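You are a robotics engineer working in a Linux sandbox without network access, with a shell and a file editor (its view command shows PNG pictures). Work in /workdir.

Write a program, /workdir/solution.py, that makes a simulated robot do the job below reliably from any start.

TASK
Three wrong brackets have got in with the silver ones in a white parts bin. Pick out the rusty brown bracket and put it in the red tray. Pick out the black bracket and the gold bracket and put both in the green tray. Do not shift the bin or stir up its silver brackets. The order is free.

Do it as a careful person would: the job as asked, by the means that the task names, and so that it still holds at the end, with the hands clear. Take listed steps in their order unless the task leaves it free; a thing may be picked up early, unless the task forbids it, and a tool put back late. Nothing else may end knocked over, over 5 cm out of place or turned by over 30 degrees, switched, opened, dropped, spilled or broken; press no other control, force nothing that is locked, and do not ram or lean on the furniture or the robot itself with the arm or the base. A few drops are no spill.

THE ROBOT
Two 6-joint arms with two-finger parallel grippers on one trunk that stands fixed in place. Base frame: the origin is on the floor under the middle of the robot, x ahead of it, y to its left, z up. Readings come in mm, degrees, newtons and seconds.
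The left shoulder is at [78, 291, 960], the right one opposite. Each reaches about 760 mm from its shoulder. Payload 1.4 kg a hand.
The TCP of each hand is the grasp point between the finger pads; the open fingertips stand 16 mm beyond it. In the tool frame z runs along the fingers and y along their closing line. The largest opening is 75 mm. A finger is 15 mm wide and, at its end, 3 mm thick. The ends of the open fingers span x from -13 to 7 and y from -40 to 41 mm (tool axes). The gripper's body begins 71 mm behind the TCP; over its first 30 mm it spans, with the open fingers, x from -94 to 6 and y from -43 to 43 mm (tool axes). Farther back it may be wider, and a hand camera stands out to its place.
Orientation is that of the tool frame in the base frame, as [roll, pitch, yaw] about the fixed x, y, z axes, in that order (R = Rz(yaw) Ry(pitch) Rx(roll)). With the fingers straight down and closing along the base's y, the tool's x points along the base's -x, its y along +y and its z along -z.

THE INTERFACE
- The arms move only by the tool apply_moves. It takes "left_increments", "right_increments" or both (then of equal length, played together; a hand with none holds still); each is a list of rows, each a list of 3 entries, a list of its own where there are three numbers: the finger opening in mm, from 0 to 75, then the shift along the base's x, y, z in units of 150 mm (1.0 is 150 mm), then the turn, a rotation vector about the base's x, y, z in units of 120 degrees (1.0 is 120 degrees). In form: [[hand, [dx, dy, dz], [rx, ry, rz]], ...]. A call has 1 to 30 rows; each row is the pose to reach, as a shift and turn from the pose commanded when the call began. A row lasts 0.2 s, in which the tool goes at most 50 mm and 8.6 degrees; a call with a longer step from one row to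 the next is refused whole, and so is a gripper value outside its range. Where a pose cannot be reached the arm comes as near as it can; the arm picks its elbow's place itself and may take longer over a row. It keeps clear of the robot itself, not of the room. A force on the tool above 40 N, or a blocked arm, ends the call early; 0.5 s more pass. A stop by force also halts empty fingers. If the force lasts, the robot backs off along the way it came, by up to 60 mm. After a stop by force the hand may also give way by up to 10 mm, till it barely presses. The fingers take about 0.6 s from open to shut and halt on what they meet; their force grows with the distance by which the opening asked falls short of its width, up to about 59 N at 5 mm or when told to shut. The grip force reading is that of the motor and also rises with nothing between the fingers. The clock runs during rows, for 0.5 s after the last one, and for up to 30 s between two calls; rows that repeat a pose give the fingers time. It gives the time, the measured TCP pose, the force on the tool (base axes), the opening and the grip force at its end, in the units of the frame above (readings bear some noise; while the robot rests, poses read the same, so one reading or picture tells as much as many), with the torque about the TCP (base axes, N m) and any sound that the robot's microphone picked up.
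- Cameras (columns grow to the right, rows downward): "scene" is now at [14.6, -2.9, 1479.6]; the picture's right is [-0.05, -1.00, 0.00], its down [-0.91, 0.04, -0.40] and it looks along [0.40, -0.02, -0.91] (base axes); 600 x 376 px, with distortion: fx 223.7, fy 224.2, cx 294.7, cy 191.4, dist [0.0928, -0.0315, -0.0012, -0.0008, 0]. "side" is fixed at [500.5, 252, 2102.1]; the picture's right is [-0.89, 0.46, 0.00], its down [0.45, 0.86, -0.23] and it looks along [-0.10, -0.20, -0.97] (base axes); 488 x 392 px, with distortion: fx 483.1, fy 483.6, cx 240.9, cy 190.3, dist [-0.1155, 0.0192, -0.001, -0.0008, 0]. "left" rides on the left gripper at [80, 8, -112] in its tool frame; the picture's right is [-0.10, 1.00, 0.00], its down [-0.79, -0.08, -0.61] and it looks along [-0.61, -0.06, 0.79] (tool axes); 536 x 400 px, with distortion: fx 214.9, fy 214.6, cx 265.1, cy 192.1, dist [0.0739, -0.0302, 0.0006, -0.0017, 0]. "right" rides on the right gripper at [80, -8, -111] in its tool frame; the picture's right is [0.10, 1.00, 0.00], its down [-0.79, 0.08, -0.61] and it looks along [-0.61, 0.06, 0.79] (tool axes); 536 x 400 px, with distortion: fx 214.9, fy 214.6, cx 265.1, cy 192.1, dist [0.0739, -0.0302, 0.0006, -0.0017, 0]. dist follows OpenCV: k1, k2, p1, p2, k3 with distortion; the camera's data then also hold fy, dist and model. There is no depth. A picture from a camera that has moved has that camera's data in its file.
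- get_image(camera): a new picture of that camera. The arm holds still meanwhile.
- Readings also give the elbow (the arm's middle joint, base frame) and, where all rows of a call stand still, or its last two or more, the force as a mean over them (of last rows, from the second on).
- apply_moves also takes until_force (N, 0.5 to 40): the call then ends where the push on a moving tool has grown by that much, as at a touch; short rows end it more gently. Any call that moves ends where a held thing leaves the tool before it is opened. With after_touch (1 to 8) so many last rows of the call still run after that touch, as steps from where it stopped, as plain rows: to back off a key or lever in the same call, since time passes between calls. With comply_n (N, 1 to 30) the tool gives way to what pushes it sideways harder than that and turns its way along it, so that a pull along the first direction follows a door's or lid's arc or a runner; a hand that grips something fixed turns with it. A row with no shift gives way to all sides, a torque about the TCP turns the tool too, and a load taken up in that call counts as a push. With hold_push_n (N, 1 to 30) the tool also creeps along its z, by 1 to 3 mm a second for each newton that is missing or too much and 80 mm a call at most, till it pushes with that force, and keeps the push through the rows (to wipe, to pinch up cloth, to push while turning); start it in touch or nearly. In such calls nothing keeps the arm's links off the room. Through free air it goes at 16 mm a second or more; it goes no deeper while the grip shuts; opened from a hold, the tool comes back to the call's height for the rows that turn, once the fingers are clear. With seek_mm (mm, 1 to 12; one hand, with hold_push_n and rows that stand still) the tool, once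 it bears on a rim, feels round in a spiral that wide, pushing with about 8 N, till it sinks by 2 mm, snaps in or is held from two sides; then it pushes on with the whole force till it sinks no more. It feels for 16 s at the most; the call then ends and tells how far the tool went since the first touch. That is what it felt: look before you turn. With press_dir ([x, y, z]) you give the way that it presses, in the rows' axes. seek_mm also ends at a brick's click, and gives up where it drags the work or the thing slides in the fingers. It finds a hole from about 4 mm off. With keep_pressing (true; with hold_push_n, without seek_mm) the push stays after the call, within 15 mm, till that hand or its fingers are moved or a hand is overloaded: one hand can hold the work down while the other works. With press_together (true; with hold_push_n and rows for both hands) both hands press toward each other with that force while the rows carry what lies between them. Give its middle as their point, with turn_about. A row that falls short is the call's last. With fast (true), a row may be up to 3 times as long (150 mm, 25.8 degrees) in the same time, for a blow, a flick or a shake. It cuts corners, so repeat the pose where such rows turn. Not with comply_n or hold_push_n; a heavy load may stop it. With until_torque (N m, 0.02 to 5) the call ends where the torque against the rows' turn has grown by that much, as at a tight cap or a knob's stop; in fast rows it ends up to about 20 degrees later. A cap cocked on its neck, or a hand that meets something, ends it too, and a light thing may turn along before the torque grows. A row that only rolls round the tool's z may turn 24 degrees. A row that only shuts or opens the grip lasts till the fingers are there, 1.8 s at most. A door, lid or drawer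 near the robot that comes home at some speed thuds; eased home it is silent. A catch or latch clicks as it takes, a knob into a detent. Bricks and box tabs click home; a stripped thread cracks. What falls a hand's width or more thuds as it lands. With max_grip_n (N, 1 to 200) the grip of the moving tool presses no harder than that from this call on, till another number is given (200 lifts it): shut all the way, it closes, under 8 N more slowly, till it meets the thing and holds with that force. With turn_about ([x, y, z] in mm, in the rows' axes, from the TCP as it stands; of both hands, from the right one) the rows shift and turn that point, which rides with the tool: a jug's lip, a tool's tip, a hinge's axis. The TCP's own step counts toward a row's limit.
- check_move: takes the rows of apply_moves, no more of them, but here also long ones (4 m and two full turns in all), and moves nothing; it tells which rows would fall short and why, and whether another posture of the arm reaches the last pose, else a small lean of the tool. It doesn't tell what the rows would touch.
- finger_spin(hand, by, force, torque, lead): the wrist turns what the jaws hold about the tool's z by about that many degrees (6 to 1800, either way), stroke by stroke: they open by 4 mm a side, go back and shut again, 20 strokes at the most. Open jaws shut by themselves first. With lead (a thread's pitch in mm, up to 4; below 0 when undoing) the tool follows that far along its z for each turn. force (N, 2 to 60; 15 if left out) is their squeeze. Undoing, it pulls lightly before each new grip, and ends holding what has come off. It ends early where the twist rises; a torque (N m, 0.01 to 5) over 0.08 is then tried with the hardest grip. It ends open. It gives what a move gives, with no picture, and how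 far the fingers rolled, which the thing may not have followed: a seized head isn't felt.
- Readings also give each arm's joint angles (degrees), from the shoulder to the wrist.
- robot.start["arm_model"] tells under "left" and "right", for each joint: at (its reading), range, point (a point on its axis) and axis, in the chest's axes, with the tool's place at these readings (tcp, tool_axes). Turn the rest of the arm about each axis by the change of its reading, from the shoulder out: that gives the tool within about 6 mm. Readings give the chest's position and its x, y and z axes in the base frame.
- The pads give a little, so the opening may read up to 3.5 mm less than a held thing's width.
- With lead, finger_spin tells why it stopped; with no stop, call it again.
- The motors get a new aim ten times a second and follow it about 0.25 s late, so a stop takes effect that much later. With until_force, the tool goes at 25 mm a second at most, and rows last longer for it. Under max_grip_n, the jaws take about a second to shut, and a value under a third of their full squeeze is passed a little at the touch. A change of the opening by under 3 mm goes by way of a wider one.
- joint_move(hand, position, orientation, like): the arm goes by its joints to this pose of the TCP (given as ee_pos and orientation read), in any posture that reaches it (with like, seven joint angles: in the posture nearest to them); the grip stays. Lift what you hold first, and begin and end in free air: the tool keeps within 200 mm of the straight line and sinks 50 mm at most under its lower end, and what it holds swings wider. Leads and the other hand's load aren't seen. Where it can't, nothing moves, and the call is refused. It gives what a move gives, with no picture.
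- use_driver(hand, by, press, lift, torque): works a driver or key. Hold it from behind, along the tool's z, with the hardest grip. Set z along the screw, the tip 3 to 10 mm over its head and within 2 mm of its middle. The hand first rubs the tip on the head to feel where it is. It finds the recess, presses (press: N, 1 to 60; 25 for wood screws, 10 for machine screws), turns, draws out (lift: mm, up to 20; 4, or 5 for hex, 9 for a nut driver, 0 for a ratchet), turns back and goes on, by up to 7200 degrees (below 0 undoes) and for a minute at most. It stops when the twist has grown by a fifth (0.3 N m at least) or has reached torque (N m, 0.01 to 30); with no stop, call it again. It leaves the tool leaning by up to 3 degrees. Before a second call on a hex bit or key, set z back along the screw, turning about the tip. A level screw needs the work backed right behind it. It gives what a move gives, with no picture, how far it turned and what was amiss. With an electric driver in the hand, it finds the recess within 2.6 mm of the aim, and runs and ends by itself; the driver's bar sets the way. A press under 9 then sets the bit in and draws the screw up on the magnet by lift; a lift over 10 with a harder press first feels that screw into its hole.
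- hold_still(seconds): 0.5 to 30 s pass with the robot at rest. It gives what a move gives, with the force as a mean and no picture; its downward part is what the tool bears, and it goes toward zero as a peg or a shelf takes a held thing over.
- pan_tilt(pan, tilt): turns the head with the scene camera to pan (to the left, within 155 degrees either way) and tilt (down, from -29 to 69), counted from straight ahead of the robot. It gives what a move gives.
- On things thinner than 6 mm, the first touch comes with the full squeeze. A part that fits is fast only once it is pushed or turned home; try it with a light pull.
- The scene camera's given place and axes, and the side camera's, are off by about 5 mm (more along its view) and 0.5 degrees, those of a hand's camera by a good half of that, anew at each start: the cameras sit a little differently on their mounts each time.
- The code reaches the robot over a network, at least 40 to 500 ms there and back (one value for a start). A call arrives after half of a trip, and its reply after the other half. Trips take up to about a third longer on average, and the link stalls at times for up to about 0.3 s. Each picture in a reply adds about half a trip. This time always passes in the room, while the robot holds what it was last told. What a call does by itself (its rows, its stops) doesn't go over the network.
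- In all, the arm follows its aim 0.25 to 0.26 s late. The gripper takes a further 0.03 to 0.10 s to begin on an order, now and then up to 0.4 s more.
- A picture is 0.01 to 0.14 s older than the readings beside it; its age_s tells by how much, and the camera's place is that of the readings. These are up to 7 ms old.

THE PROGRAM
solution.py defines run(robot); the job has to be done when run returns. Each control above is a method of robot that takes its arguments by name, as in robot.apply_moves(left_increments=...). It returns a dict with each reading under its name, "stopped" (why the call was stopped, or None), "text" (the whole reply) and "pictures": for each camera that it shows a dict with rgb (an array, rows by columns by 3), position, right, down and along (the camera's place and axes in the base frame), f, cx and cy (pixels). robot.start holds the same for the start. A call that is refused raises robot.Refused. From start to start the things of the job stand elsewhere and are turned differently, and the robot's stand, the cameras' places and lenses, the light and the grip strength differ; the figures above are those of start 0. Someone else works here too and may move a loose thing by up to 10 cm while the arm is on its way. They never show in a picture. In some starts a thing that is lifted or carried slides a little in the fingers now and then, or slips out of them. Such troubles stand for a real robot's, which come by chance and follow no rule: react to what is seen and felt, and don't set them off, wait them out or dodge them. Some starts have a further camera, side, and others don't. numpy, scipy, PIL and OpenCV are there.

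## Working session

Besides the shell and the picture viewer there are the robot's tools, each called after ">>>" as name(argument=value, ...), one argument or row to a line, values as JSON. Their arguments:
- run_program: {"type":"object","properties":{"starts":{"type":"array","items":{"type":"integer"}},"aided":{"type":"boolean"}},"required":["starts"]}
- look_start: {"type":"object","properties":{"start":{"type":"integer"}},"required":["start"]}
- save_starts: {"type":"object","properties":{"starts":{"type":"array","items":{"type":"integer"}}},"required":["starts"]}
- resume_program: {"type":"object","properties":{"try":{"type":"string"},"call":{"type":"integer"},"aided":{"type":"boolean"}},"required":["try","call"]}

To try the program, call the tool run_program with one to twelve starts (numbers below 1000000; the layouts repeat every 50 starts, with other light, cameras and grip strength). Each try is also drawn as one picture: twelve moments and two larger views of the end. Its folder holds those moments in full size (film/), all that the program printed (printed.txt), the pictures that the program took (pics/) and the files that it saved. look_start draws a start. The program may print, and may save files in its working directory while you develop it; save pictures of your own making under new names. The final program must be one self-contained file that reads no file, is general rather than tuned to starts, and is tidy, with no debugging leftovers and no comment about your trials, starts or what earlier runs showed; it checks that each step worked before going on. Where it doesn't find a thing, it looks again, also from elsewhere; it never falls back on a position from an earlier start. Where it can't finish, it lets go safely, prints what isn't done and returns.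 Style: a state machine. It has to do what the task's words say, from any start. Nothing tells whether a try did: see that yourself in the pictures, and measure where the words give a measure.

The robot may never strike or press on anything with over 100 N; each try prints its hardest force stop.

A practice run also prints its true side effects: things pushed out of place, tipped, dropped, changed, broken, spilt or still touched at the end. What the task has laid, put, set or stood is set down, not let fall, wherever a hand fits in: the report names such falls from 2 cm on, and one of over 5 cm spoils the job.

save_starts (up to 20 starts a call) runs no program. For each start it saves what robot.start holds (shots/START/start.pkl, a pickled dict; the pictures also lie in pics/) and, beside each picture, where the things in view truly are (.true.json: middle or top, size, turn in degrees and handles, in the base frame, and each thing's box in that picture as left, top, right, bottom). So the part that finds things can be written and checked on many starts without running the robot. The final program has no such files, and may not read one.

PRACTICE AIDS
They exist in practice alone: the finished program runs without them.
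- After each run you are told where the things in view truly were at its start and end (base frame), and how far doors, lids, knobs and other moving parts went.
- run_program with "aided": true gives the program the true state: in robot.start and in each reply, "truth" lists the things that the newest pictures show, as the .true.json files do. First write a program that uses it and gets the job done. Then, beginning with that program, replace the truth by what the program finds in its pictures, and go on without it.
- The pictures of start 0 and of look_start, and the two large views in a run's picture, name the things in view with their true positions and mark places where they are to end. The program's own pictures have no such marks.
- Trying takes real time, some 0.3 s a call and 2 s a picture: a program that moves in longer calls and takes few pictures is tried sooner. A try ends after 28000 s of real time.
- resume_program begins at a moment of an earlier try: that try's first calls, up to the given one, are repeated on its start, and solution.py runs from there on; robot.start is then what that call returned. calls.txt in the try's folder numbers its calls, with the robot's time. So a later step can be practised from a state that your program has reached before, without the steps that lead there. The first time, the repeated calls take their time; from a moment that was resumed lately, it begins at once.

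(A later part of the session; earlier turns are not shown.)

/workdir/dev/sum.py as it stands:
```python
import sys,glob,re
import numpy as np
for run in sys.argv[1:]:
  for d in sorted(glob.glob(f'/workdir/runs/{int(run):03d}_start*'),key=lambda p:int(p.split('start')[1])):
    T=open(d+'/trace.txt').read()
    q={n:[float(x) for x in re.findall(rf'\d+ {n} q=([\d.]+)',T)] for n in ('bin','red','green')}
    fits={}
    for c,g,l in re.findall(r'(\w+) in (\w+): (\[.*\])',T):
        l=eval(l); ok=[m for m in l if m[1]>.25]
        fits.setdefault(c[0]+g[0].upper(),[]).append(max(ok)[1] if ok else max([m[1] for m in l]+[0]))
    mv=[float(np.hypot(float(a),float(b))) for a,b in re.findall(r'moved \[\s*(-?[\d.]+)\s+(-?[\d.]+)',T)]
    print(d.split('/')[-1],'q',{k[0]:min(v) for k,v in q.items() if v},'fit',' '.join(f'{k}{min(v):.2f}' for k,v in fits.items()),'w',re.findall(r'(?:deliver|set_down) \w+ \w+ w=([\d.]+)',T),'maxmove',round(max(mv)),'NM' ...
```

View /workdir/view/a.png

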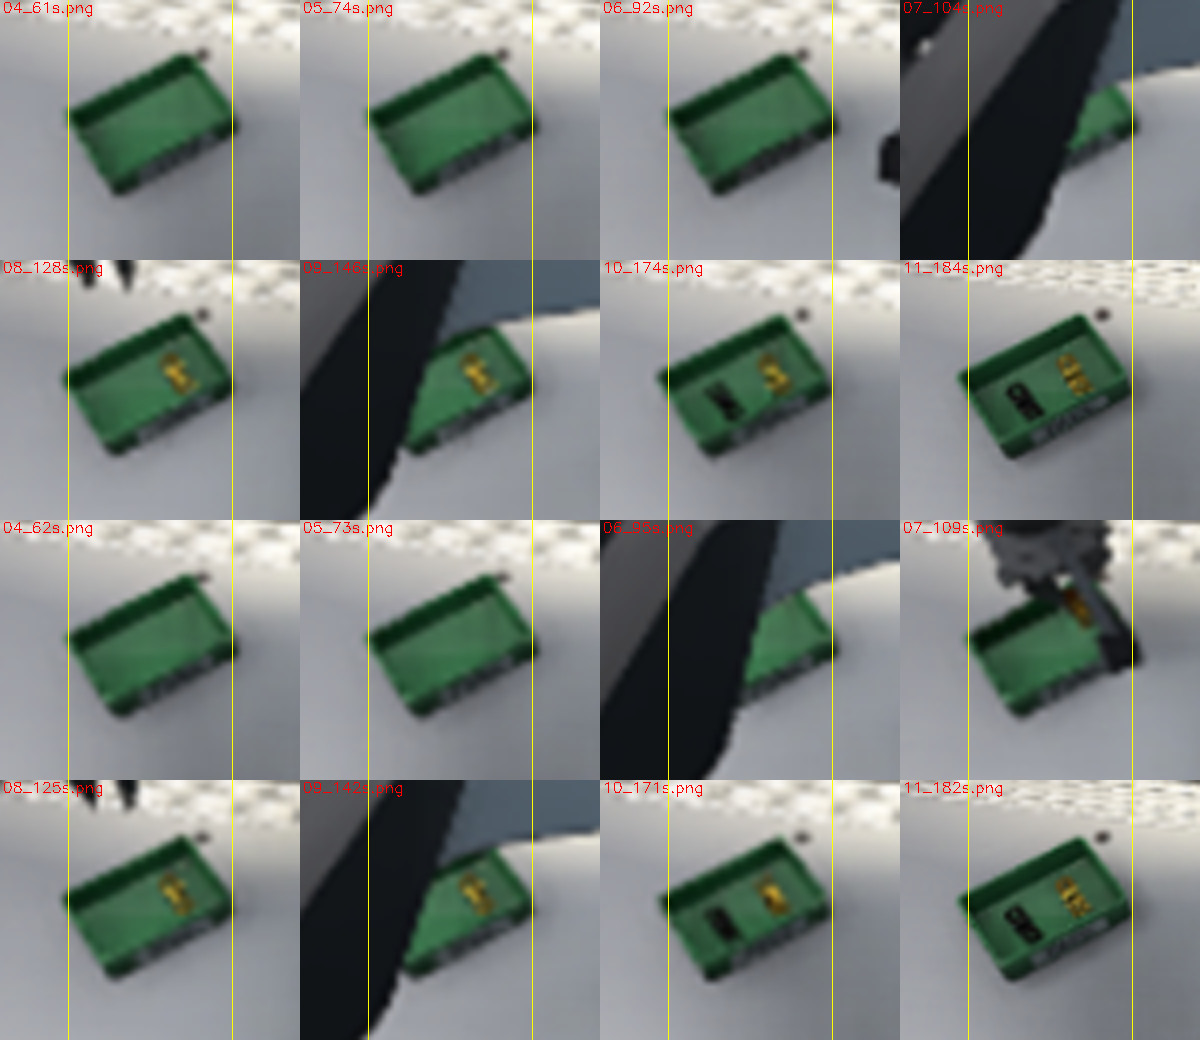

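View /workdir/view/b.png

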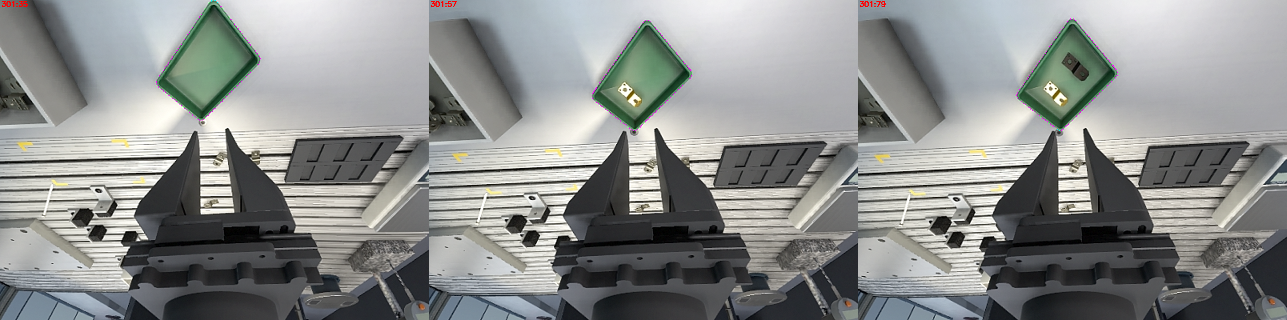

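>>> run_program(
  starts=[317,318,319,320,321,322,323,324,325,326,327,328],
  aided=false,
)

```text
start 317: the program ran to its end; ended at 214 s after 87 calls; force stops 0; side effects: none; picture: runs/045_start317/film.png
truly, at the start (base frame, mm): black bracket middle [476.0, -30.0, 824.0], turned 0.0 degrees; pass tray middle [517.0, 120.0, 794.0], turned -47.0 degrees; yellow zinc bracket middle [476.0, -57.0, 824.0], turned 0.0 degrees; rusty bracket middle [476.0, -3.0, 824.0], turned 0.0 degrees; reject tray middle [434.0, -252.0, 794.0], turned 48.0 degrees; steel bracket middle [524.0, 7.0, 824.0], turned -179.0 degrees; steel bracket middle [524.0, -69.0, 826.0], turned -13.0 degrees; steel bracket middle [528.0, -9.0, 824.0], turned 177.0 degrees; steel bracket middle [523.0, -52.0, 829.0], turned 153.0 degrees; steel bracket middle [522.0, -49.0, 829.0], turned 153.0 degrees; steel bracket middle [527.0, -68.0, 824.0], turned -11.0 degrees; white parts bin middle [500.0, -30.0, 813.0], turned -90.0 degrees; steel bracket middle [517.0, -38.0, 824.0], turned 117.0 degrees; steel bracket middle [525.0, -38.0, 827.0], turned 165.0 degrees; steel bracket middle [535.0, -24.0, 826.0], turned -93.0 degrees; steel bracket middle [542.0, -47.0, 831.0], turned 85.0 degrees
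truly, at the end (base frame, mm): black bracket middle [503.0, 136.0, 788.0], turned 41.0 degrees; pass tray middle [517.0, 120.0, 794.0], turned -47.0 degrees; yellow zinc bracket middle [533.0, 106.0, 788.0], turned 10.0 degrees; rusty bracket middle [436.0, -251.0, 788.0], turned 9.0 degrees; reject tray middle [434.0, -252.0, 794.0], turned 48.0 degrees; steel bracket middle [524.0, -69.0, 826.0], turned -13.0 degrees; steel bracket middle [527.0, -68.0, 824.0], turned -11.0 degrees; steel bracket middle [523.0, -52.0, 829.0], turned 153.0 degrees; steel bracket middle [522.0, -49.0, 829.0], turned 153.0 degrees; steel bracket middle [517.0, -38.0, 824.0], turned 118.0 degrees
truly, parts that move: lamp button slides from 0 (shut) to 2 (open) mm: -0 at the start, -0 to -0 on the way, -0 at the end
88 calls; {'survey': 1, 'approach': 3, 'grasp': 3, 'deliver': 3}

start 318: the program ran to its end; ended at 178 s after 88 calls; force stops 0; side effects: none; picture: runs/045_start318/film.png
truly, at the start (base frame, mm): black bracket middle [476.0, -30.0, 824.0], turned 0.0 degrees; pass tray middle [434.0, 174.0, 794.0], turned -1.0 degrees; yellow zinc bracket middle [476.0, -57.0, 824.0], turned 0.0 degrees; rusty bracket middle [476.0, -3.0, 824.0], turned 0.0 degrees; reject tray middle [446.0, -211.0, 794.0], turned 124.0 degrees; steel bracket middle [524.0, -69.0, 826.0], turned -13.0 degrees; steel bracket middle [523.0, -52.0, 829.0], turned 153.0 degrees; steel bracket middle [522.0, -49.0, 829.0], turned 153.0 degrees; steel bracket middle [527.0, -68.0, 824.0], turned -11.0 degrees; steel bracket middle [517.0, -38.0, 824.0], turned 117.0 degrees; steel bracket middle [525.0, -38.0, 827.0], turned 165.0 degrees; white parts bin middle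 [500.0, -30.0, 813.0], turned -90.0 degrees; steel bracket middle [542.0, -47.0, 831.0], turned 85.0 degrees; steel bracket middle [524.0, 7.0, 824.0], turned -179.0 degrees; steel bracket middle [535.0, -24.0, 826.0], turned -93.0 degrees; steel bracket middle [528.0, -9.0, 824.0], turned 177.0 degrees
truly, at the end (base frame, mm): black bracket middle [416.0, 169.0, 789.0], turned -92.0 degrees; pass tray middle [434.0, 174.0, 794.0], turned -1.0 degrees; yellow zinc bracket middle [454.0, 173.0, 788.0], turned -78.0 degrees; rusty bracket middle [446.0, -208.0, 788.0], turned 10.0 degrees; reject tray middle [446.0, -211.0, 794.0], turned 124.0 degrees; steel bracket middle [524.0, -69.0, 826.0], turned -13.0 degrees; steel bracket middle [527.0, -68.0, 824.0], turned -11.0 degrees; steel bracket middle [523.0, -52.0, 829.0], turned 153.0 degrees; steel bracket middle [522.0, -49.0, 829.0], turned 153.0 degrees; steel bracket middle [517.0, -38.0, 824.0], turned 118.0 degrees; steel bracket middle [525.0, -38.0, 827.0], turned 165.0 degrees; steel bracket middle [542.0, -47.0, 831.0], turned 86.0 degrees; white parts bin middle [500.0, -30.0, 813.0], turned -90.0 degrees; steel bracket middle [524.0, 7.0, 824.0], turned -179.0 degrees
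89 calls; {'survey': 1, 'approach': 3, 'grasp': 3, 'deliver': 3}

start 319: the program ran to its end; ended at 184 s after 86 calls; force stops 0; side effects: none; picture: runs/045_start319/film.png
truly, at the start (base frame, mm): black bracket middle [426.0, 20.0, 824.0], turned 0.0 degrees; pass tray middle [481.0, 247.0, 794.0], turned 6.0 degrees; yellow zinc bracket middle [426.0, -7.0, 824.0], turned 0.0 degrees; rusty bracket middle [426.0, 47.0, 824.0], turned 0.0 degrees; reject tray middle [498.0, -259.0, 794.0], turned 173.0 degrees; steel bracket middle [474.0, -19.0, 826.0], turned -13.0 degrees; steel bracket middle [473.0, -2.0, 829.0], turned 153.0 degrees; steel bracket middle [472.0, 1.0, 829.0], turned 153.0 degrees; steel bracket middle [467.0, 12.0, 824.0], turned 117.0 degrees; steel bracket middle [475.0, 12.0, 827.0], turned 165.0 degrees; steel bracket middle [492.0, 3.0, 831.0], turned 85.0 degrees; white parts bin middle [450.0, 20.0, 813.0], turned -90.0 degrees; steel bracket middle [474.0, 57.0, 824.0], turned -179.0 degrees; steel bracket middle [478.0, 41.0, 824.0], turned 177.0 degrees; steel bracket middle [485.0, 26.0, 826.0], turned -93.0 degrees
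truly, at the end (base frame, mm): black bracket middle [461.0, 242.0, 788.0], turned -81.0 degrees; pass tray middle [481.0, 247.0, 794.0], turned 6.0 degrees; yellow zinc bracket middle [502.0, 244.0, 788.0], turned -80.0 degrees; rusty bracket middle [500.0, -261.0, 788.0], turned 4.0 degrees; reject tray middle [498.0, -259.0, 794.0], turned 173.0 degrees; steel bracket middle [474.0, 57.0, 824.0], turned -179.0 degrees; steel bracket middle [621.0, 340.0, 783.0], turned 8.0 degrees; steel bracket middle [478.0, 41.0, 824.0], turned 177.0 degrees; steel bracket middle [474.0, -19.0, 826.0], turned -13.0 degrees; steel bracket middle [621.0, 274.0, 784.0], turned -26.0 degrees; white parts bin middle [450.0, 20.0, 813.0], turned -90.0 degrees; steel bracket middle [485.0, 26.0, 826.0], turned -93.0 degrees; steel bracket middle [473.0, -2.0, 829.0], turned 153.0 degrees; steel bracket middle [472.0, 1.0, 829.0], turned 153.0 degrees; steel bracket middle [467.0, 12.0, 824.0], turned 118.0 degrees; steel bracket middle [475.0, 12.0, 827.0], turned 165.0 degrees
truly, parts that move: lamp button slides from 0 (shut) to 2 (open) mm: -0 at the start, -0 to -0 on the way, -0 at the end
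87 calls; {'survey': 1, 'approach': 3, 'grasp': 3, 'deliver': 3}

start 320: the program ran to its end; ended at 173 s after 85 calls; force stops 0; side effects: none; picture: runs/045_start320/film.png
truly, at the start (base frame, mm): black bracket middle [426.0, 20.0, 824.0], turned 0.0 degrees; pass tray middle [501.0, 253.0, 794.0], turned 32.0 degrees; yellow zinc bracket middle [426.0, -7.0, 824.0], turned 0.0 degrees; rusty bracket middle [426.0, 47.0, 824.0], turned 0.0 degrees; reject tray middle [362.0, -201.0, 794.0], turned 145.0 degrees; steel bracket middle [474.0, -19.0, 826.0], turned -13.0 degrees; steel bracket middle [473.0, -2.0, 829.0], turned 153.0 degrees; steel bracket middle [472.0, 1.0, 829.0], turned 153.0 degrees; steel bracket middle [474.0, 57.0, 824.0], turned -179.0 degrees; steel bracket middle [467.0, 12.0, 824.0], turned 117.0 degrees; steel bracket middle [475.0, 12.0, 827.0], turned 165.0 degrees; white parts bin middle [450.0, 20.0, 813.0], turned -90.0 degrees; steel bracket middle [492.0, 3.0, 831.0], turned 85.0 degrees; steel bracket middle [478.0, 41.0, 824.0], turned 177.0 degrees; steel bracket middle [485.0, 26.0, 826.0], turned -93.0 degrees; steel bracket middle [621.0, 274.0, 784.0], turned -26.0 degrees
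truly, at the end (base frame, mm): black bracket middle [483.0, 242.0, 788.0], turned -69.0 degrees; pass tray middle [501.0, 253.0, 794.0], turned 32.0 degrees; yellow zinc bracket middle [519.0, 260.0, 788.0], turned -55.0 degrees; rusty bracket middle [363.0, -200.0, 788.0], turned 20.0 degrees; reject tray middle [362.0, -201.0, 794.0], turned 145.0 degrees; steel bracket middle [474.0, 57.0, 824.0], turned -178.0 degrees; steel bracket middle [621.0, 340.0, 783.0], turned 8.0 degrees; steel bracket middle [621.0, 274.0, 784.0], turned -26.0 degrees; steel bracket middle [474.0, -19.0, 826.0], turned -13.0 degrees; steel bracket middle [477.0, 41.0, 824.0], turned 177.0 degrees; steel bracket middle [473.0, -2.0, 829.0], turned 153.0 degrees; steel bracket middle [472.0, 0.0, 829.0], turned 153.0 degrees; white parts bin middle [450.0, 20.0, 813.0], turned -90.0 degrees; steel bracket middle [485.0, 26.0, 826.0], turned -93.0 degrees; pocket tray middle [632.0, 480.0, 784.0], turned -90.0 degrees; steel bracket middle [467.0, 11.0, 824.0], turned 118.0 degrees
truly, parts that move: lamp button slides from 0 (shut) to 2 (open) mm: -0 at the start, -0 to -0 on the way, -0 at the end
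86 calls; {'survey': 1, 'approach': 3, 'grasp': 3, 'deliver': 3}

start 321: the program ran to its end; ended at 173 s after 82 calls; force stops 0; side effects: none; picture: runs/045_start321/film.png
truly, at the start (base frame, mm): black bracket middle [426.0, 20.0, 824.0], turned 0.0 degrees; pass tray middle [359.0, 172.0, 794.0], turned -30.0 degrees; yellow zinc bracket middle [426.0, -7.0, 824.0], turned 0.0 degrees; rusty bracket middle [426.0, 47.0, 824.0], turned 0.0 degrees; reject tray middle [432.0, -196.0, 794.0], turned -37.0 degrees; steel bracket middle [474.0, 57.0, 824.0], turned -179.0 degrees; steel bracket middle [478.0, 41.0, 824.0], turned 177.0 degrees; white parts bin middle [450.0, 20.0, 813.0], turned -90.0 degrees; steel bracket middle [475.0, 12.0, 827.0], turned 165.0 degrees; steel bracket middle [485.0, 26.0, 826.0], turned -93.0 degrees; steel bracket middle [472.0, 1.0, 829.0], turned 153.0 degrees; steel bracket middle [473.0, -2.0, 829.0], turned 153.0 degrees; steel bracket middle [474.0, -19.0, 826.0], turned -13.0 degrees; steel bracket middle [492.0, 3.0, 831.0], turned 85.0 degrees; steel bracket middle [621.0, 274.0, 784.0], turned -26.0 degrees; steel bracket middle [621.0, 340.0, 783.0], turned 8.0 degrees
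truly, at the end (base frame, mm): black bracket middle [342.0, 183.0, 788.0], turned 22.0 degrees; pass tray middle [359.0, 172.0, 794.0], turned -30.0 degrees; yellow zinc bracket middle [379.0, 163.0, 788.0], turned 51.0 degrees; rusty bracket middle [436.0, -195.0, 788.0], turned 15.0 degrees; reject tray middle [432.0, -196.0, 794.0], turned -37.0 degrees; steel bracket middle [474.0, 57.0, 824.0], turned -179.0 degrees; steel bracket middle [621.0, 340.0, 783.0], turned 8.0 degrees; steel bracket middle [621.0, 274.0, 784.0], turned -26.0 degrees; steel bracket middle [478.0, 41.0, 824.0], turned 177.0 degrees; steel bracket middle [474.0, -19.0, 826.0], turned -13.0 degrees; steel bracket middle [485.0, 26.0, 826.0], turned -93.0 degrees; white parts bin middle [450.0, 20.0, 813.0], turned -90.0 degrees; steel bracket middle [467.0, 12.0, 824.0], turned 118.0 degrees; steel bracket middle [475.0, 12.0, 827.0], turned 165.0 degrees; pocket tray middle [632.0, 480.0, 784.0], turned -90.0 degrees; steel bracket middle [473.0, -2.0, 829.0], turned 153.0 degrees
truly, parts that move: lamp button slides from 0 (shut) to 2 (open) mm: -0 at the start, -0 to -0 on the way, -0 at the end
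83 calls; {'survey': 1, 'approach': 3, 'grasp': 3, 'deliver': 3}

start 322: the program ran to its end; ended at 181 s after 86 calls; force stops 0; side effects: none; picture: runs/045_start322/film.png
truly, at the start (base frame, mm): black bracket middle [376.0, 20.0, 824.0], turned 0.0 degrees; pass tray middle [411.0, 211.0, 794.0], turned 41.0 degrees; yellow zinc bracket middle [376.0, -7.0, 824.0], turned 0.0 degrees; rusty bracket middle [376.0, 47.0, 824.0], turned 0.0 degrees; reject tray middle [473.0, -183.0, 794.0], turned -26.0 degrees; steel bracket middle [424.0, 57.0, 824.0], turned -179.0 degrees; steel bracket middle [424.0, -19.0, 826.0], turned -13.0 degrees; steel bracket middle [423.0, -2.0, 829.0], turned 153.0 degrees; steel bracket middle [422.0, 1.0, 829.0], turned 153.0 degrees; steel bracket middle [427.0, -18.0, 824.0], turned -11.0 degrees; steel bracket middle [417.0, 12.0, 824.0], turned 117.0 degrees; steel bracket middle [425.0, 12.0, 827.0], turned 165.0 degrees; steel bracket middle [428.0, 41.0, 824.0], turned 177.0 degrees; white parts bin middle [400.0, 20.0, 813.0], turned -90.0 degrees; steel bracket middle [442.0, 3.0, 831.0], turned 85.0 degrees; steel bracket middle [435.0, 26.0, 826.0], turned -93.0 degrees
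truly, at the end (base frame, mm): black bracket middle [395.0, 198.0, 788.0], turned -48.0 degrees; pass tray middle [411.0, 211.0, 794.0], turned 41.0 degrees; yellow zinc bracket middle [429.0, 222.0, 789.0], turned -42.0 degrees; rusty bracket middle [474.0, -184.0, 788.0], turned 16.0 degrees; reject tray middle [473.0, -183.0, 794.0], turned -26.0 degrees; steel bracket middle [571.0, 340.0, 783.0], turned 8.0 degrees; steel bracket middle [571.0, 274.0, 784.0], turned -26.0 degrees; steel bracket middle [424.0, 57.0, 824.0], turned -179.0 degrees; pocket tray middle [582.0, 480.0, 784.0], turned -90.0 degrees; steel bracket middle [428.0, 41.0, 824.0], turned 177.0 degrees; steel bracket middle [424.0, -19.0, 826.0], turned -13.0 degrees; steel bracket middle [427.0, -18.0, 824.0], turned -11.0 degrees; steel bracket middle [435.0, 26.0, 826.0], turned -93.0 degrees; white parts bin middle [400.0, 20.0, 813.0], turned -90.0 degrees; steel bracket middle [423.0, -2.0, 829.0], turned 153.0 degrees; steel bracket middle [422.0, 1.0, 829.0], turned 153.0 degrees
87 calls; {'survey': 1, 'approach': 3, 'grasp': 3, 'deliver': 3}

start 323: the program ran to its end; ended at 204 s after 89 calls; force stops 0; side effects: none; picture: runs/045_start323/film.png
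truly, at the start (base frame, mm): black bracket middle [426.0, 20.0, 824.0], turned 0.0 degrees; pass tray middle [397.0, 228.0, 794.0], turned -6.0 degrees; yellow zinc bracket middle [426.0, -7.0, 824.0], turned 0.0 degrees; rusty bracket middle [426.0, 47.0, 824.0], turned 0.0 degrees; reject tray middle [434.0, -147.0, 794.0], turned -172.0 degrees; steel bracket middle [474.0, 57.0, 824.0], turned -179.0 degrees; steel bracket middle [478.0, 41.0, 824.0], turned 177.0 degrees; steel bracket middle [474.0, -19.0, 826.0], turned -13.0 degrees; white parts bin middle [450.0, 20.0, 813.0], turned -90.0 degrees; steel bracket middle [467.0, 12.0, 824.0], turned 117.0 degrees; steel bracket middle [477.0, -18.0, 824.0], turned -11.0 degrees; steel bracket middle [475.0, 12.0, 827.0], turned 165.0 degrees; steel bracket middle [473.0, -2.0, 829.0], turned 153.0 degrees; steel bracket middle [472.0, 1.0, 829.0], turned 153.0 degrees; steel bracket middle [485.0, 26.0, 826.0], turned -93.0 degrees; steel bracket middle [492.0, 3.0, 831.0], turned 85.0 degrees
truly, at the end (base frame, mm): black bracket middle [377.0, 229.0, 788.0], turned -56.0 degrees; pass tray middle [397.0, 228.0, 794.0], turned -6.0 degrees; yellow zinc bracket middle [417.0, 223.0, 789.0], turned -87.0 degrees; rusty bracket middle [434.0, -149.0, 788.0], turned 24.0 degrees; reject tray middle [434.0, -147.0, 794.0], turned -172.0 degrees; steel bracket middle [474.0, -19.0, 826.0], turned -13.0 degrees; steel bracket middle [474.0, 57.0, 824.0], turned -179.0 degrees; steel bracket middle [477.0, -18.0, 824.0], turned -11.0 degrees; steel bracket middle [473.0, -2.0, 829.0], turned 153.0 degrees; steel bracket middle [621.0, 340.0, 783.0], turned 8.0 degrees; steel bracket middle [472.0, 1.0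, 829.0], turned 153.0 degrees; steel bracket middle [478.0, 41.0, 824.0], turned 177.0 degrees; steel bracket middle [621.0, 274.0, 784.0], turned -26.0 degrees; steel bracket middle [467.0, 12.0, 824.0], turned 118.0 degrees; steel bracket middle [492.0, 3.0, 831.0], turned 86.0 degrees; steel bracket middle [475.0, 12.0, 827.0], turned 165.0 degrees
90 calls; {'survey': 1, 'approach': 3, 'grasp': 3, 'deliver': 3}

start 324: the program ran to its end; ended at 183 s after 84 calls; force stops 0; side effects: none; picture: runs/045_start324/film.png
truly, at the start (base frame, mm): black bracket middle [426.0, 20.0, 824.0], turned 0.0 degrees; pass tray middle [342.0, 258.0, 794.0], turned -174.0 degrees; yellow zinc bracket middle [426.0, -7.0, 824.0], turned 0.0 degrees; rusty bracket middle [426.0, 47.0, 824.0], turned 0.0 degrees; reject tray middle [566.0, -203.0, 794.0], turned -7.0 degrees; steel bracket middle [474.0, -19.0, 826.0], turned -13.0 degrees; steel bracket middle [473.0, -2.0, 829.0], turned 153.0 degrees; steel bracket middle [472.0, 1.0, 829.0], turned 153.0 degrees; steel bracket middle [477.0, -18.0, 824.0], turned -11.0 degrees; steel bracket middle [467.0, 12.0, 824.0], turned 117.0 degrees; steel bracket middle [475.0, 12.0, 827.0], turned 165.0 degrees; white parts bin middle [450.0, 20.0, 813.0], turned -90.0 degrees; steel bracket middle [492.0, 3.0, 831.0], turned 85.0 degrees; steel bracket middle [485.0, 26.0, 826.0], turned -93.0 degrees; steel bracket middle [478.0, 41.0, 824.0], turned 177.0 degrees; steel bracket middle [474.0, 57.0, 824.0], turned -179.0 degrees
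truly, at the end (base frame, mm): black bracket middle [322.0, 254.0, 788.0], turned -83.0 degrees; pass tray middle [342.0, 258.0, 794.0], turned -174.0 degrees; yellow zinc bracket middle [362.0, 258.0, 788.0], turned -81.0 degrees; rusty bracket middle [567.0, -202.0, 788.0], turned 13.0 degrees; reject tray middle [566.0, -203.0, 794.0], turned -7.0 degrees; steel bracket middle [474.0, 57.0, 824.0], turned -179.0 degrees; steel bracket middle [621.0, 340.0, 783.0], turned 8.0 degrees; steel bracket middle [478.0, 41.0, 824.0], turned 177.0 degrees; steel bracket middle [474.0, -19.0, 826.0], turned -13.0 degrees; steel bracket middle [621.0, 274.0, 784.0], turned -26.0 degrees; steel bracket middle [477.0, -18.0, 824.0], turned -11.0 degrees; steel bracket middle [473.0, -2.0, 829.0], turned 153.0 degrees; white parts bin middle [450.0, 20.0, 813.0], turned -90.0 degrees; steel bracket middle [485.0, 26.0, 826.0], turned -93.0 degrees; steel bracket middle [472.0, 1.0, 829.0], turned 153.0 degrees; steel bracket middle [467.0, 12.0, 824.0], turned 118.0 degrees
truly, parts that move: lamp button slides from 0 (shut) to 2 (open) mm: -0 at the start, -0 to -0 on the way, -0 at the end
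85 calls; {'survey': 1, 'approach': 3, 'grasp': 3, 'deliver': 3}

start 325: the program ran to its end; ended at 202 s after 85 calls; force stops 0; side effects: none; picture: runs/045_start325/film.png
truly, at the start (base frame, mm): black bracket middle [426.0, 20.0, 824.0], turned 0.0 degrees; pass tray middle [355.0, 175.0, 794.0], turned 18.0 degrees; yellow zinc bracket middle [426.0, -7.0, 824.0], turned 0.0 degrees; rusty bracket middle [426.0, 47.0, 824.0], turned 0.0 degrees; reject tray middle [504.0, -188.0, 794.0], turned -56.0 degrees; steel bracket middle [474.0, -19.0, 826.0], turned -13.0 degrees; steel bracket middle [473.0, -2.0, 829.0], turned 153.0 degrees; steel bracket middle [472.0, 1.0, 829.0], turned 153.0 degrees; steel bracket middle [467.0, 12.0, 824.0], turned 117.0 degrees; white parts bin middle [450.0, 20.0, 813.0], turned -90.0 degrees; steel bracket middle [475.0, 12.0, 827.0], turned 165.0 degrees; steel bracket middle [492.0, 3.0, 831.0], turned 85.0 degrees; steel bracket middle [485.0, 26.0, 826.0], turned -93.0 degrees; steel bracket middle [474.0, 57.0, 824.0], turned -179.0 degrees; steel bracket middle [478.0, 41.0, 824.0], turned 177.0 degrees
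truly, at the end (base frame, mm): black bracket middle [374.0, 179.0, 788.0], turned -67.0 degrees; pass tray middle [355.0, 175.0, 794.0], turned 18.0 degrees; yellow zinc bracket middle [335.0, 165.0, 789.0], turned -72.0 degrees; rusty bracket middle [505.0, -189.0, 788.0], turned 14.0 degrees; reject tray middle [504.0, -188.0, 794.0], turned -56.0 degrees; steel bracket middle [474.0, 57.0, 824.0], turned -179.0 degrees; steel bracket middle [474.0, -19.0, 826.0], turned -13.0 degrees; steel bracket middle [478.0, 41.0, 824.0], turned 177.0 degrees; steel bracket middle [477.0, -18.0, 824.0], turned -11.0 degrees; steel bracket middle [621.0, 340.0, 783.0], turned 8.0 degrees; steel bracket middle [621.0, 274.0, 784.0], turned -26.0 degrees; steel bracket middle [473.0, -2.0, 829.0], turned 153.0 degrees; white parts bin middle [450.0, 20.0, 813.0], turned -90.0 degrees; steel bracket middle [472.0, 1.0, 829.0], turned 153.0 degrees; steel bracket middle [485.0, 26.0, 826.0], turned -93.0 degrees; steel bracket middle [467.0, 12.0, 824.0], turned 118.0 degrees
86 calls; {'survey': 1, 'approach': 3, 'grasp': 3, 'deliver': 3}

start 326: the program ran to its end; ended at 192 s after 85 calls; force stops 0; side effects: none; picture: runs/045_start326/film.png
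truly, at the start (base frame, mm): black bracket middle [426.0, 70.0, 824.0], turned 0.0 degrees; pass tray middle [406.0, 311.0, 794.0], turned 53.0 degrees; yellow zinc bracket middle [426.0, 43.0, 824.0], turned 0.0 degrees; rusty bracket middle [426.0, 97.0, 824.0], turned 0.0 degrees; reject tray middle [360.0, -89.0, 794.0], turned -164.0 degrees; steel bracket middle [474.0, 107.0, 824.0], turned -179.0 degrees; steel bracket middle [478.0, 91.0, 824.0], turned 177.0 degrees; white parts bin middle [450.0, 70.0, 813.0], turned -90.0 degrees; steel bracket middle [467.0, 62.0, 824.0], turned 117.0 degrees; steel bracket middle [485.0, 76.0, 826.0], turned -93.0 degrees; steel bracket middle [475.0, 62.0, 827.0], turned 165.0 degrees; steel bracket middle [474.0, 31.0, 826.0], turned -13.0 degrees; steel bracket middle [473.0, 48.0, 829.0], turned 153.0 degrees; steel bracket middle [472.0, 51.0, 829.0], turned 153.0 degrees; steel bracket middle [477.0, 32.0, 824.0], turned -11.0 degrees; steel bracket middle [492.0, 53.0, 831.0], turned 85.0 degrees
truly, at the end (base frame, mm): black bracket middle [420.0, 326.0, 788.0], turned -24.0 degrees; pass tray middle [406.0, 311.0, 794.0], turned 53.0 degrees; yellow zinc bracket middle [395.0, 292.0, 789.0], turned -44.0 degrees; rusty bracket middle [362.0, -92.0, 788.0], turned -50.0 degrees; reject tray middle [360.0, -89.0, 794.0], turned -164.0 degrees; steel bracket middle [474.0, 107.0, 824.0], turned -179.0 degrees; steel bracket middle [478.0, 91.0, 824.0], turned 177.0 degrees; white parts bin middle [450.0, 70.0, 813.0], turned -90.0 degrees; steel bracket middle [485.0, 76.0, 826.0], turned -93.0 degrees; steel bracket middle [467.0, 62.0, 824.0], turned 118.0 degrees; steel bracket middle [475.0, 62.0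, 827.0], turned 165.0 degrees; steel bracket middle [621.0, 390.0, 783.0], turned 8.0 degrees; steel bracket middle [621.0, 324.0, 784.0], turned -26.0 degrees; steel bracket middle [472.0, 51.0, 829.0], turned 153.0 degrees; steel bracket middle [473.0, 48.0, 829.0], turned 153.0 degrees; steel bracket middle [492.0, 53.0, 831.0], turned 86.0 degrees
86 calls; {'survey': 1, 'approach': 3, 'grasp': 3, 'deliver': 3}

start 327: the program ran to its end; ended at 191 s after 86 calls; force stops 0; side effects: none; picture: runs/045_start327/film.png
truly, at the start (base frame, mm): black bracket middle [476.0, 70.0, 824.0], turned 0.0 degrees; pass tray middle [413.0, 273.0, 794.0], turned -130.0 degrees; yellow zinc bracket middle [476.0, 43.0, 824.0], turned 0.0 degrees; rusty bracket middle [476.0, 97.0, 824.0], turned 0.0 degrees; reject tray middle [459.0, -188.0, 794.0], turned -166.0 degrees; steel bracket middle [524.0, 107.0, 824.0], turned -179.0 degrees; white parts bin middle [500.0, 70.0, 813.0], turned -90.0 degrees; steel bracket middle [517.0, 62.0, 824.0], turned 117.0 degrees; steel bracket middle [528.0, 91.0, 824.0], turned 177.0 degrees; steel bracket middle [525.0, 62.0, 827.0], turned 165.0 degrees; steel bracket middle [522.0, 51.0, 829.0], turned 153.0 degrees; steel bracket middle [523.0, 48.0, 829.0], turned 153.0 degrees; steel bracket middle [535.0, 76.0, 826.0], turned -93.0 degrees; steel bracket middle [524.0, 31.0, 826.0], turned -13.0 degrees; steel bracket middle [542.0, 53.0, 831.0], turned 85.0 degrees
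truly, at the end (base frame, mm): black bracket middle [401.0, 256.0, 788.0], turned -48.0 degrees; pass tray middle [413.0, 273.0, 794.0], turned -130.0 degrees; yellow zinc bracket middle [427.0, 288.0, 788.0], turned -29.0 degrees; rusty bracket middle [460.0, -189.0, 788.0], turned 20.0 degrees; reject tray middle [459.0, -188.0, 794.0], turned -166.0 degrees; steel bracket middle [524.0, 107.0, 824.0], turned -179.0 degrees; steel bracket middle [528.0, 91.0, 824.0], turned 177.0 degrees; white parts bin middle [500.0, 70.0, 813.0], turned -90.0 degrees; steel bracket middle [535.0, 76.0, 826.0], turned -93.0 degrees; steel bracket middle [517.0, 62.0, 824.0], turned 118.0 degrees; steel bracket middle [525.0, 62.0, 827.0], turned 165.0 degrees; steel bracket middle [522.0, 51.0, 829.0], turned 153.0 degrees; steel bracket middle [523.0, 48.0, 829.0], turned 153.0 degrees; steel bracket middle [542.0, 53.0, 831.0], turned 86.0 degrees
truly, parts that move: lamp button slides from 0 (shut) to 2 (open) mm: -0 at the start, -0 to -0 on the way, -0 at the end
87 calls; {'survey': 1, 'approach': 3, 'grasp': 3, 'deliver': 3}

start 328: the program ran to its end; ended at 180 s after 88 calls; force stops 0; side effects: none; picture: runs/045_start328/film.png
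truly, at the start (base frame, mm): black bracket middle [287.0, 315.0, 824.0], turned 45.0 degrees; pass tray middle [136.0, 537.0, 794.0], turned -118.0 degrees; yellow zinc bracket middle [306.0, 296.0, 824.0], turned 45.0 degrees; rusty bracket middle [268.0, 334.0, 824.0], turned 45.0 degrees; reject tray middle [409.0, 93.0, 794.0], turned 132.0 degrees; steel bracket middle [334.0, 334.0, 829.0], turned -162.0 degrees; steel bracket middle [336.0, 333.0, 829.0], turned -162.0 degrees; steel bracket middle [327.0, 345.0, 827.0], turned -150.0 degrees; steel bracket middle [322.0, 339.0, 824.0], turned 162.0 degrees; steel bracket middle [309.0, 366.0, 824.0], turned -138.0 degrees; steel bracket middle [346.0, 350.0, 831.0], turned 130.0 degrees; steel bracket middle [324.0, 361.0, 826.0], turned -48.0 degrees; steel bracket middle [295.0, 376.0, 824.0], turned -134.0 degrees; steel bracket middle [349.0, 322.0, 826.0], turned 32.0 degrees; steel bracket middle [350.0, 325.0, 824.0], turned 34.0 degrees; white parts bin middle [304.0, 332.0, 813.0], turned -45.0 degrees
truly, at the end (base frame, mm): black bracket middle [126.0, 519.0, 788.0], turned 152.0 degrees; pass tray middle [136.0, 537.0, 794.0], turned -118.0 degrees; yellow zinc bracket middle [144.0, 557.0, 788.0], turned 152.0 degrees; rusty bracket middle [407.0, 94.0, 788.0], turned -29.0 degrees; reject tray middle [409.0, 93.0, 794.0], turned 132.0 degrees; steel bracket middle [295.0, 376.0, 824.0], turned -134.0 degrees; steel bracket middle [309.0, 366.0, 824.0], turned -138.0 degrees; steel bracket middle [324.0, 361.0, 826.0], turned -48.0 degrees; steel bracket middle [246.0, 633.0, 784.0], turned 19.0 degrees; steel bracket middle [327.0, 345.0, 827.0], turned -150.0 degrees; steel bracket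 middle [322.0, 339.0, 824.0], turned 163.0 degrees; steel bracket middle [346.0, 350.0, 831.0], turned 131.0 degrees; steel bracket middle [334.0, 334.0, 829.0], turned -162.0 degrees; steel bracket middle [336.0, 333.0, 829.0], turned -162.0 degrees; white parts bin middle [304.0, 332.0, 813.0], turned -45.0 degrees; steel bracket middle [198.0, 680.0, 783.0], turned 53.0 degrees
truly, parts that move: lamp button slides from 0 (shut) to 2 (open) mm: -0 at the start, -0 to -0 on the way, -0 at the end; right cupboard left door turns from 0 (shut) to 100 (open) degrees: 0 at the start, 0 to 0 on the way, 0 at the end
89 calls; {'survey': 1, 'approach': 3, 'grasp': 3, 'deliver': 3}
```

```bash
cd /workdir; export OMP_NUM_THREADS=1; python dev/sum.py 45
```

```text
045_start317 q {'b': 0.71, 'r': 0.84, 'g': 0.9} fit gB0.81 bB0.45 rB0.62 rR0.68 gG0.95 bG0.82 w ['13.5', '13.5', '13.6', '13.6', '13.4', '13.4'] maxmove 20 NM 0 steerF 0 !! 0 snd 0
045_start318 q {'b': 0.7, 'r': 0.94, 'g': 0.78} fit gB0.52 bB0.53 rB0.59 rR0.87 gG0.92 bG0.83 w ['13.2', '13.1', '13.4', '13.3', '13.4', '13.3'] maxmove 29 NM 0 steerF 0 !! 0 snd 0
045_start319 q {'b': 0.79, 'r': 0.94, 'g': 0.85} fit gB0.68 bB0.65 rB0.65 rR0.93 gG0.83 bG0.63 w ['13.5', '13.5', '13.4', '13.4', '13.8', '13.8'] maxmove 25 NM 0 steerF 0 !! 0 snd 0
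045_start320 q {'b': 0.76, 'r': 0.92, 'g': 0.89} fit gB0.69 bB0.65 rB0.64 rR0.83 gG0.73 bG0.78 w ['13.5', '13.5', '13.6', '13.5', '13.7', '13.7'] maxmove 9 NM 0 steerF 0 !! 0 snd 0
045_start321 q {'b': 0.76, 'r': 0.94, 'g': 0.82} fit gB0.73 bB0.26 rB0.66 rR0.73 gG0.89 bG0.85 w ['13.4', '13.4', '13.6', '13.6', '13.7', '13.7'] maxmove 28 NM 0 steerF 0 !! 0 snd 0
045_start322 q {'b': 0.79, 'r': 0.91, 'g': 0.86} fit gB0.68 bB0.67 rB0.63 rR0.84 gG0.83 bG0.81 w ['13.5', '13.4', '13.4', '13.4', '13.6', '13.5'] maxmove 29 NM 0 steerF 0 !! 0 snd 0
045_start323 q {'b': 0.77, 'r': 0.96, 'g': 0.82} fit gB0.67 bB0.00 rB0.66 rR0.81 gG0.78 bG0.78 w ['13.5', '13.5', '13.7', '13.7', '13.4', '13.4'] maxmove 28 NM 0 steerF 0 !! 0 snd 0
045_start324 q {'b': 0.79, 'r': 0.84, 'g': 0.66} fit gB0.70 bB0.67 rB0.68 rR0.87 gG0.97 bG0.83 w ['13.7', '13.7', '13.6', '13.6', '13.6', '13.5'] maxmove 14 NM 0 steerF 0 !! 0 snd 0
045_start325 q {'b': 0.78, 'r': 0.9, 'g': 0.7} fit gB0.74 bB0.67 rB0.62 rR0.80 gG0.86 bG0.71 w ['13.4', '13.4', '13.7', '13.6', '13.6', '13.6'] maxmove 30 NM 0 steerF 0 !! 0 snd 0
045_start326 q {'b': 0.79, 'r': 0.9, 'g': 0.87} fit gB0.70 bB0.66 rB0.60 rR0.80 gG0.93 bG0.83 w ['13.5', '13.5', '13.3', '13.3', '13.5', '13.5'] maxmove 9 NM 0 steerF 0 !! 0 snd 0
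045_start327 q {'b': 0.67, 'r': 0.78, 'g': 0.79} fit gB0.68 bB0.61 rB0.35 rR0.90 gG0.93 bG0.85 w ['13.3', '13.3', '13.6', '13.6', '13.6', '13.6'] maxmove 21 NM 0 steerF 0 !! 0 snd 0
045_start328 q {'b': 0.81, 'r': 0.93, 'g': 0.9} fit gB0.68 bB0.67 rB0.61 rR0.87 gG0.94 bG0.81 w ['13.3', '13.3', '13.7', '13.7', '13.5', '13.5'] maxmove 8 NM 0 steerF 0 !! 0 snd 0
```

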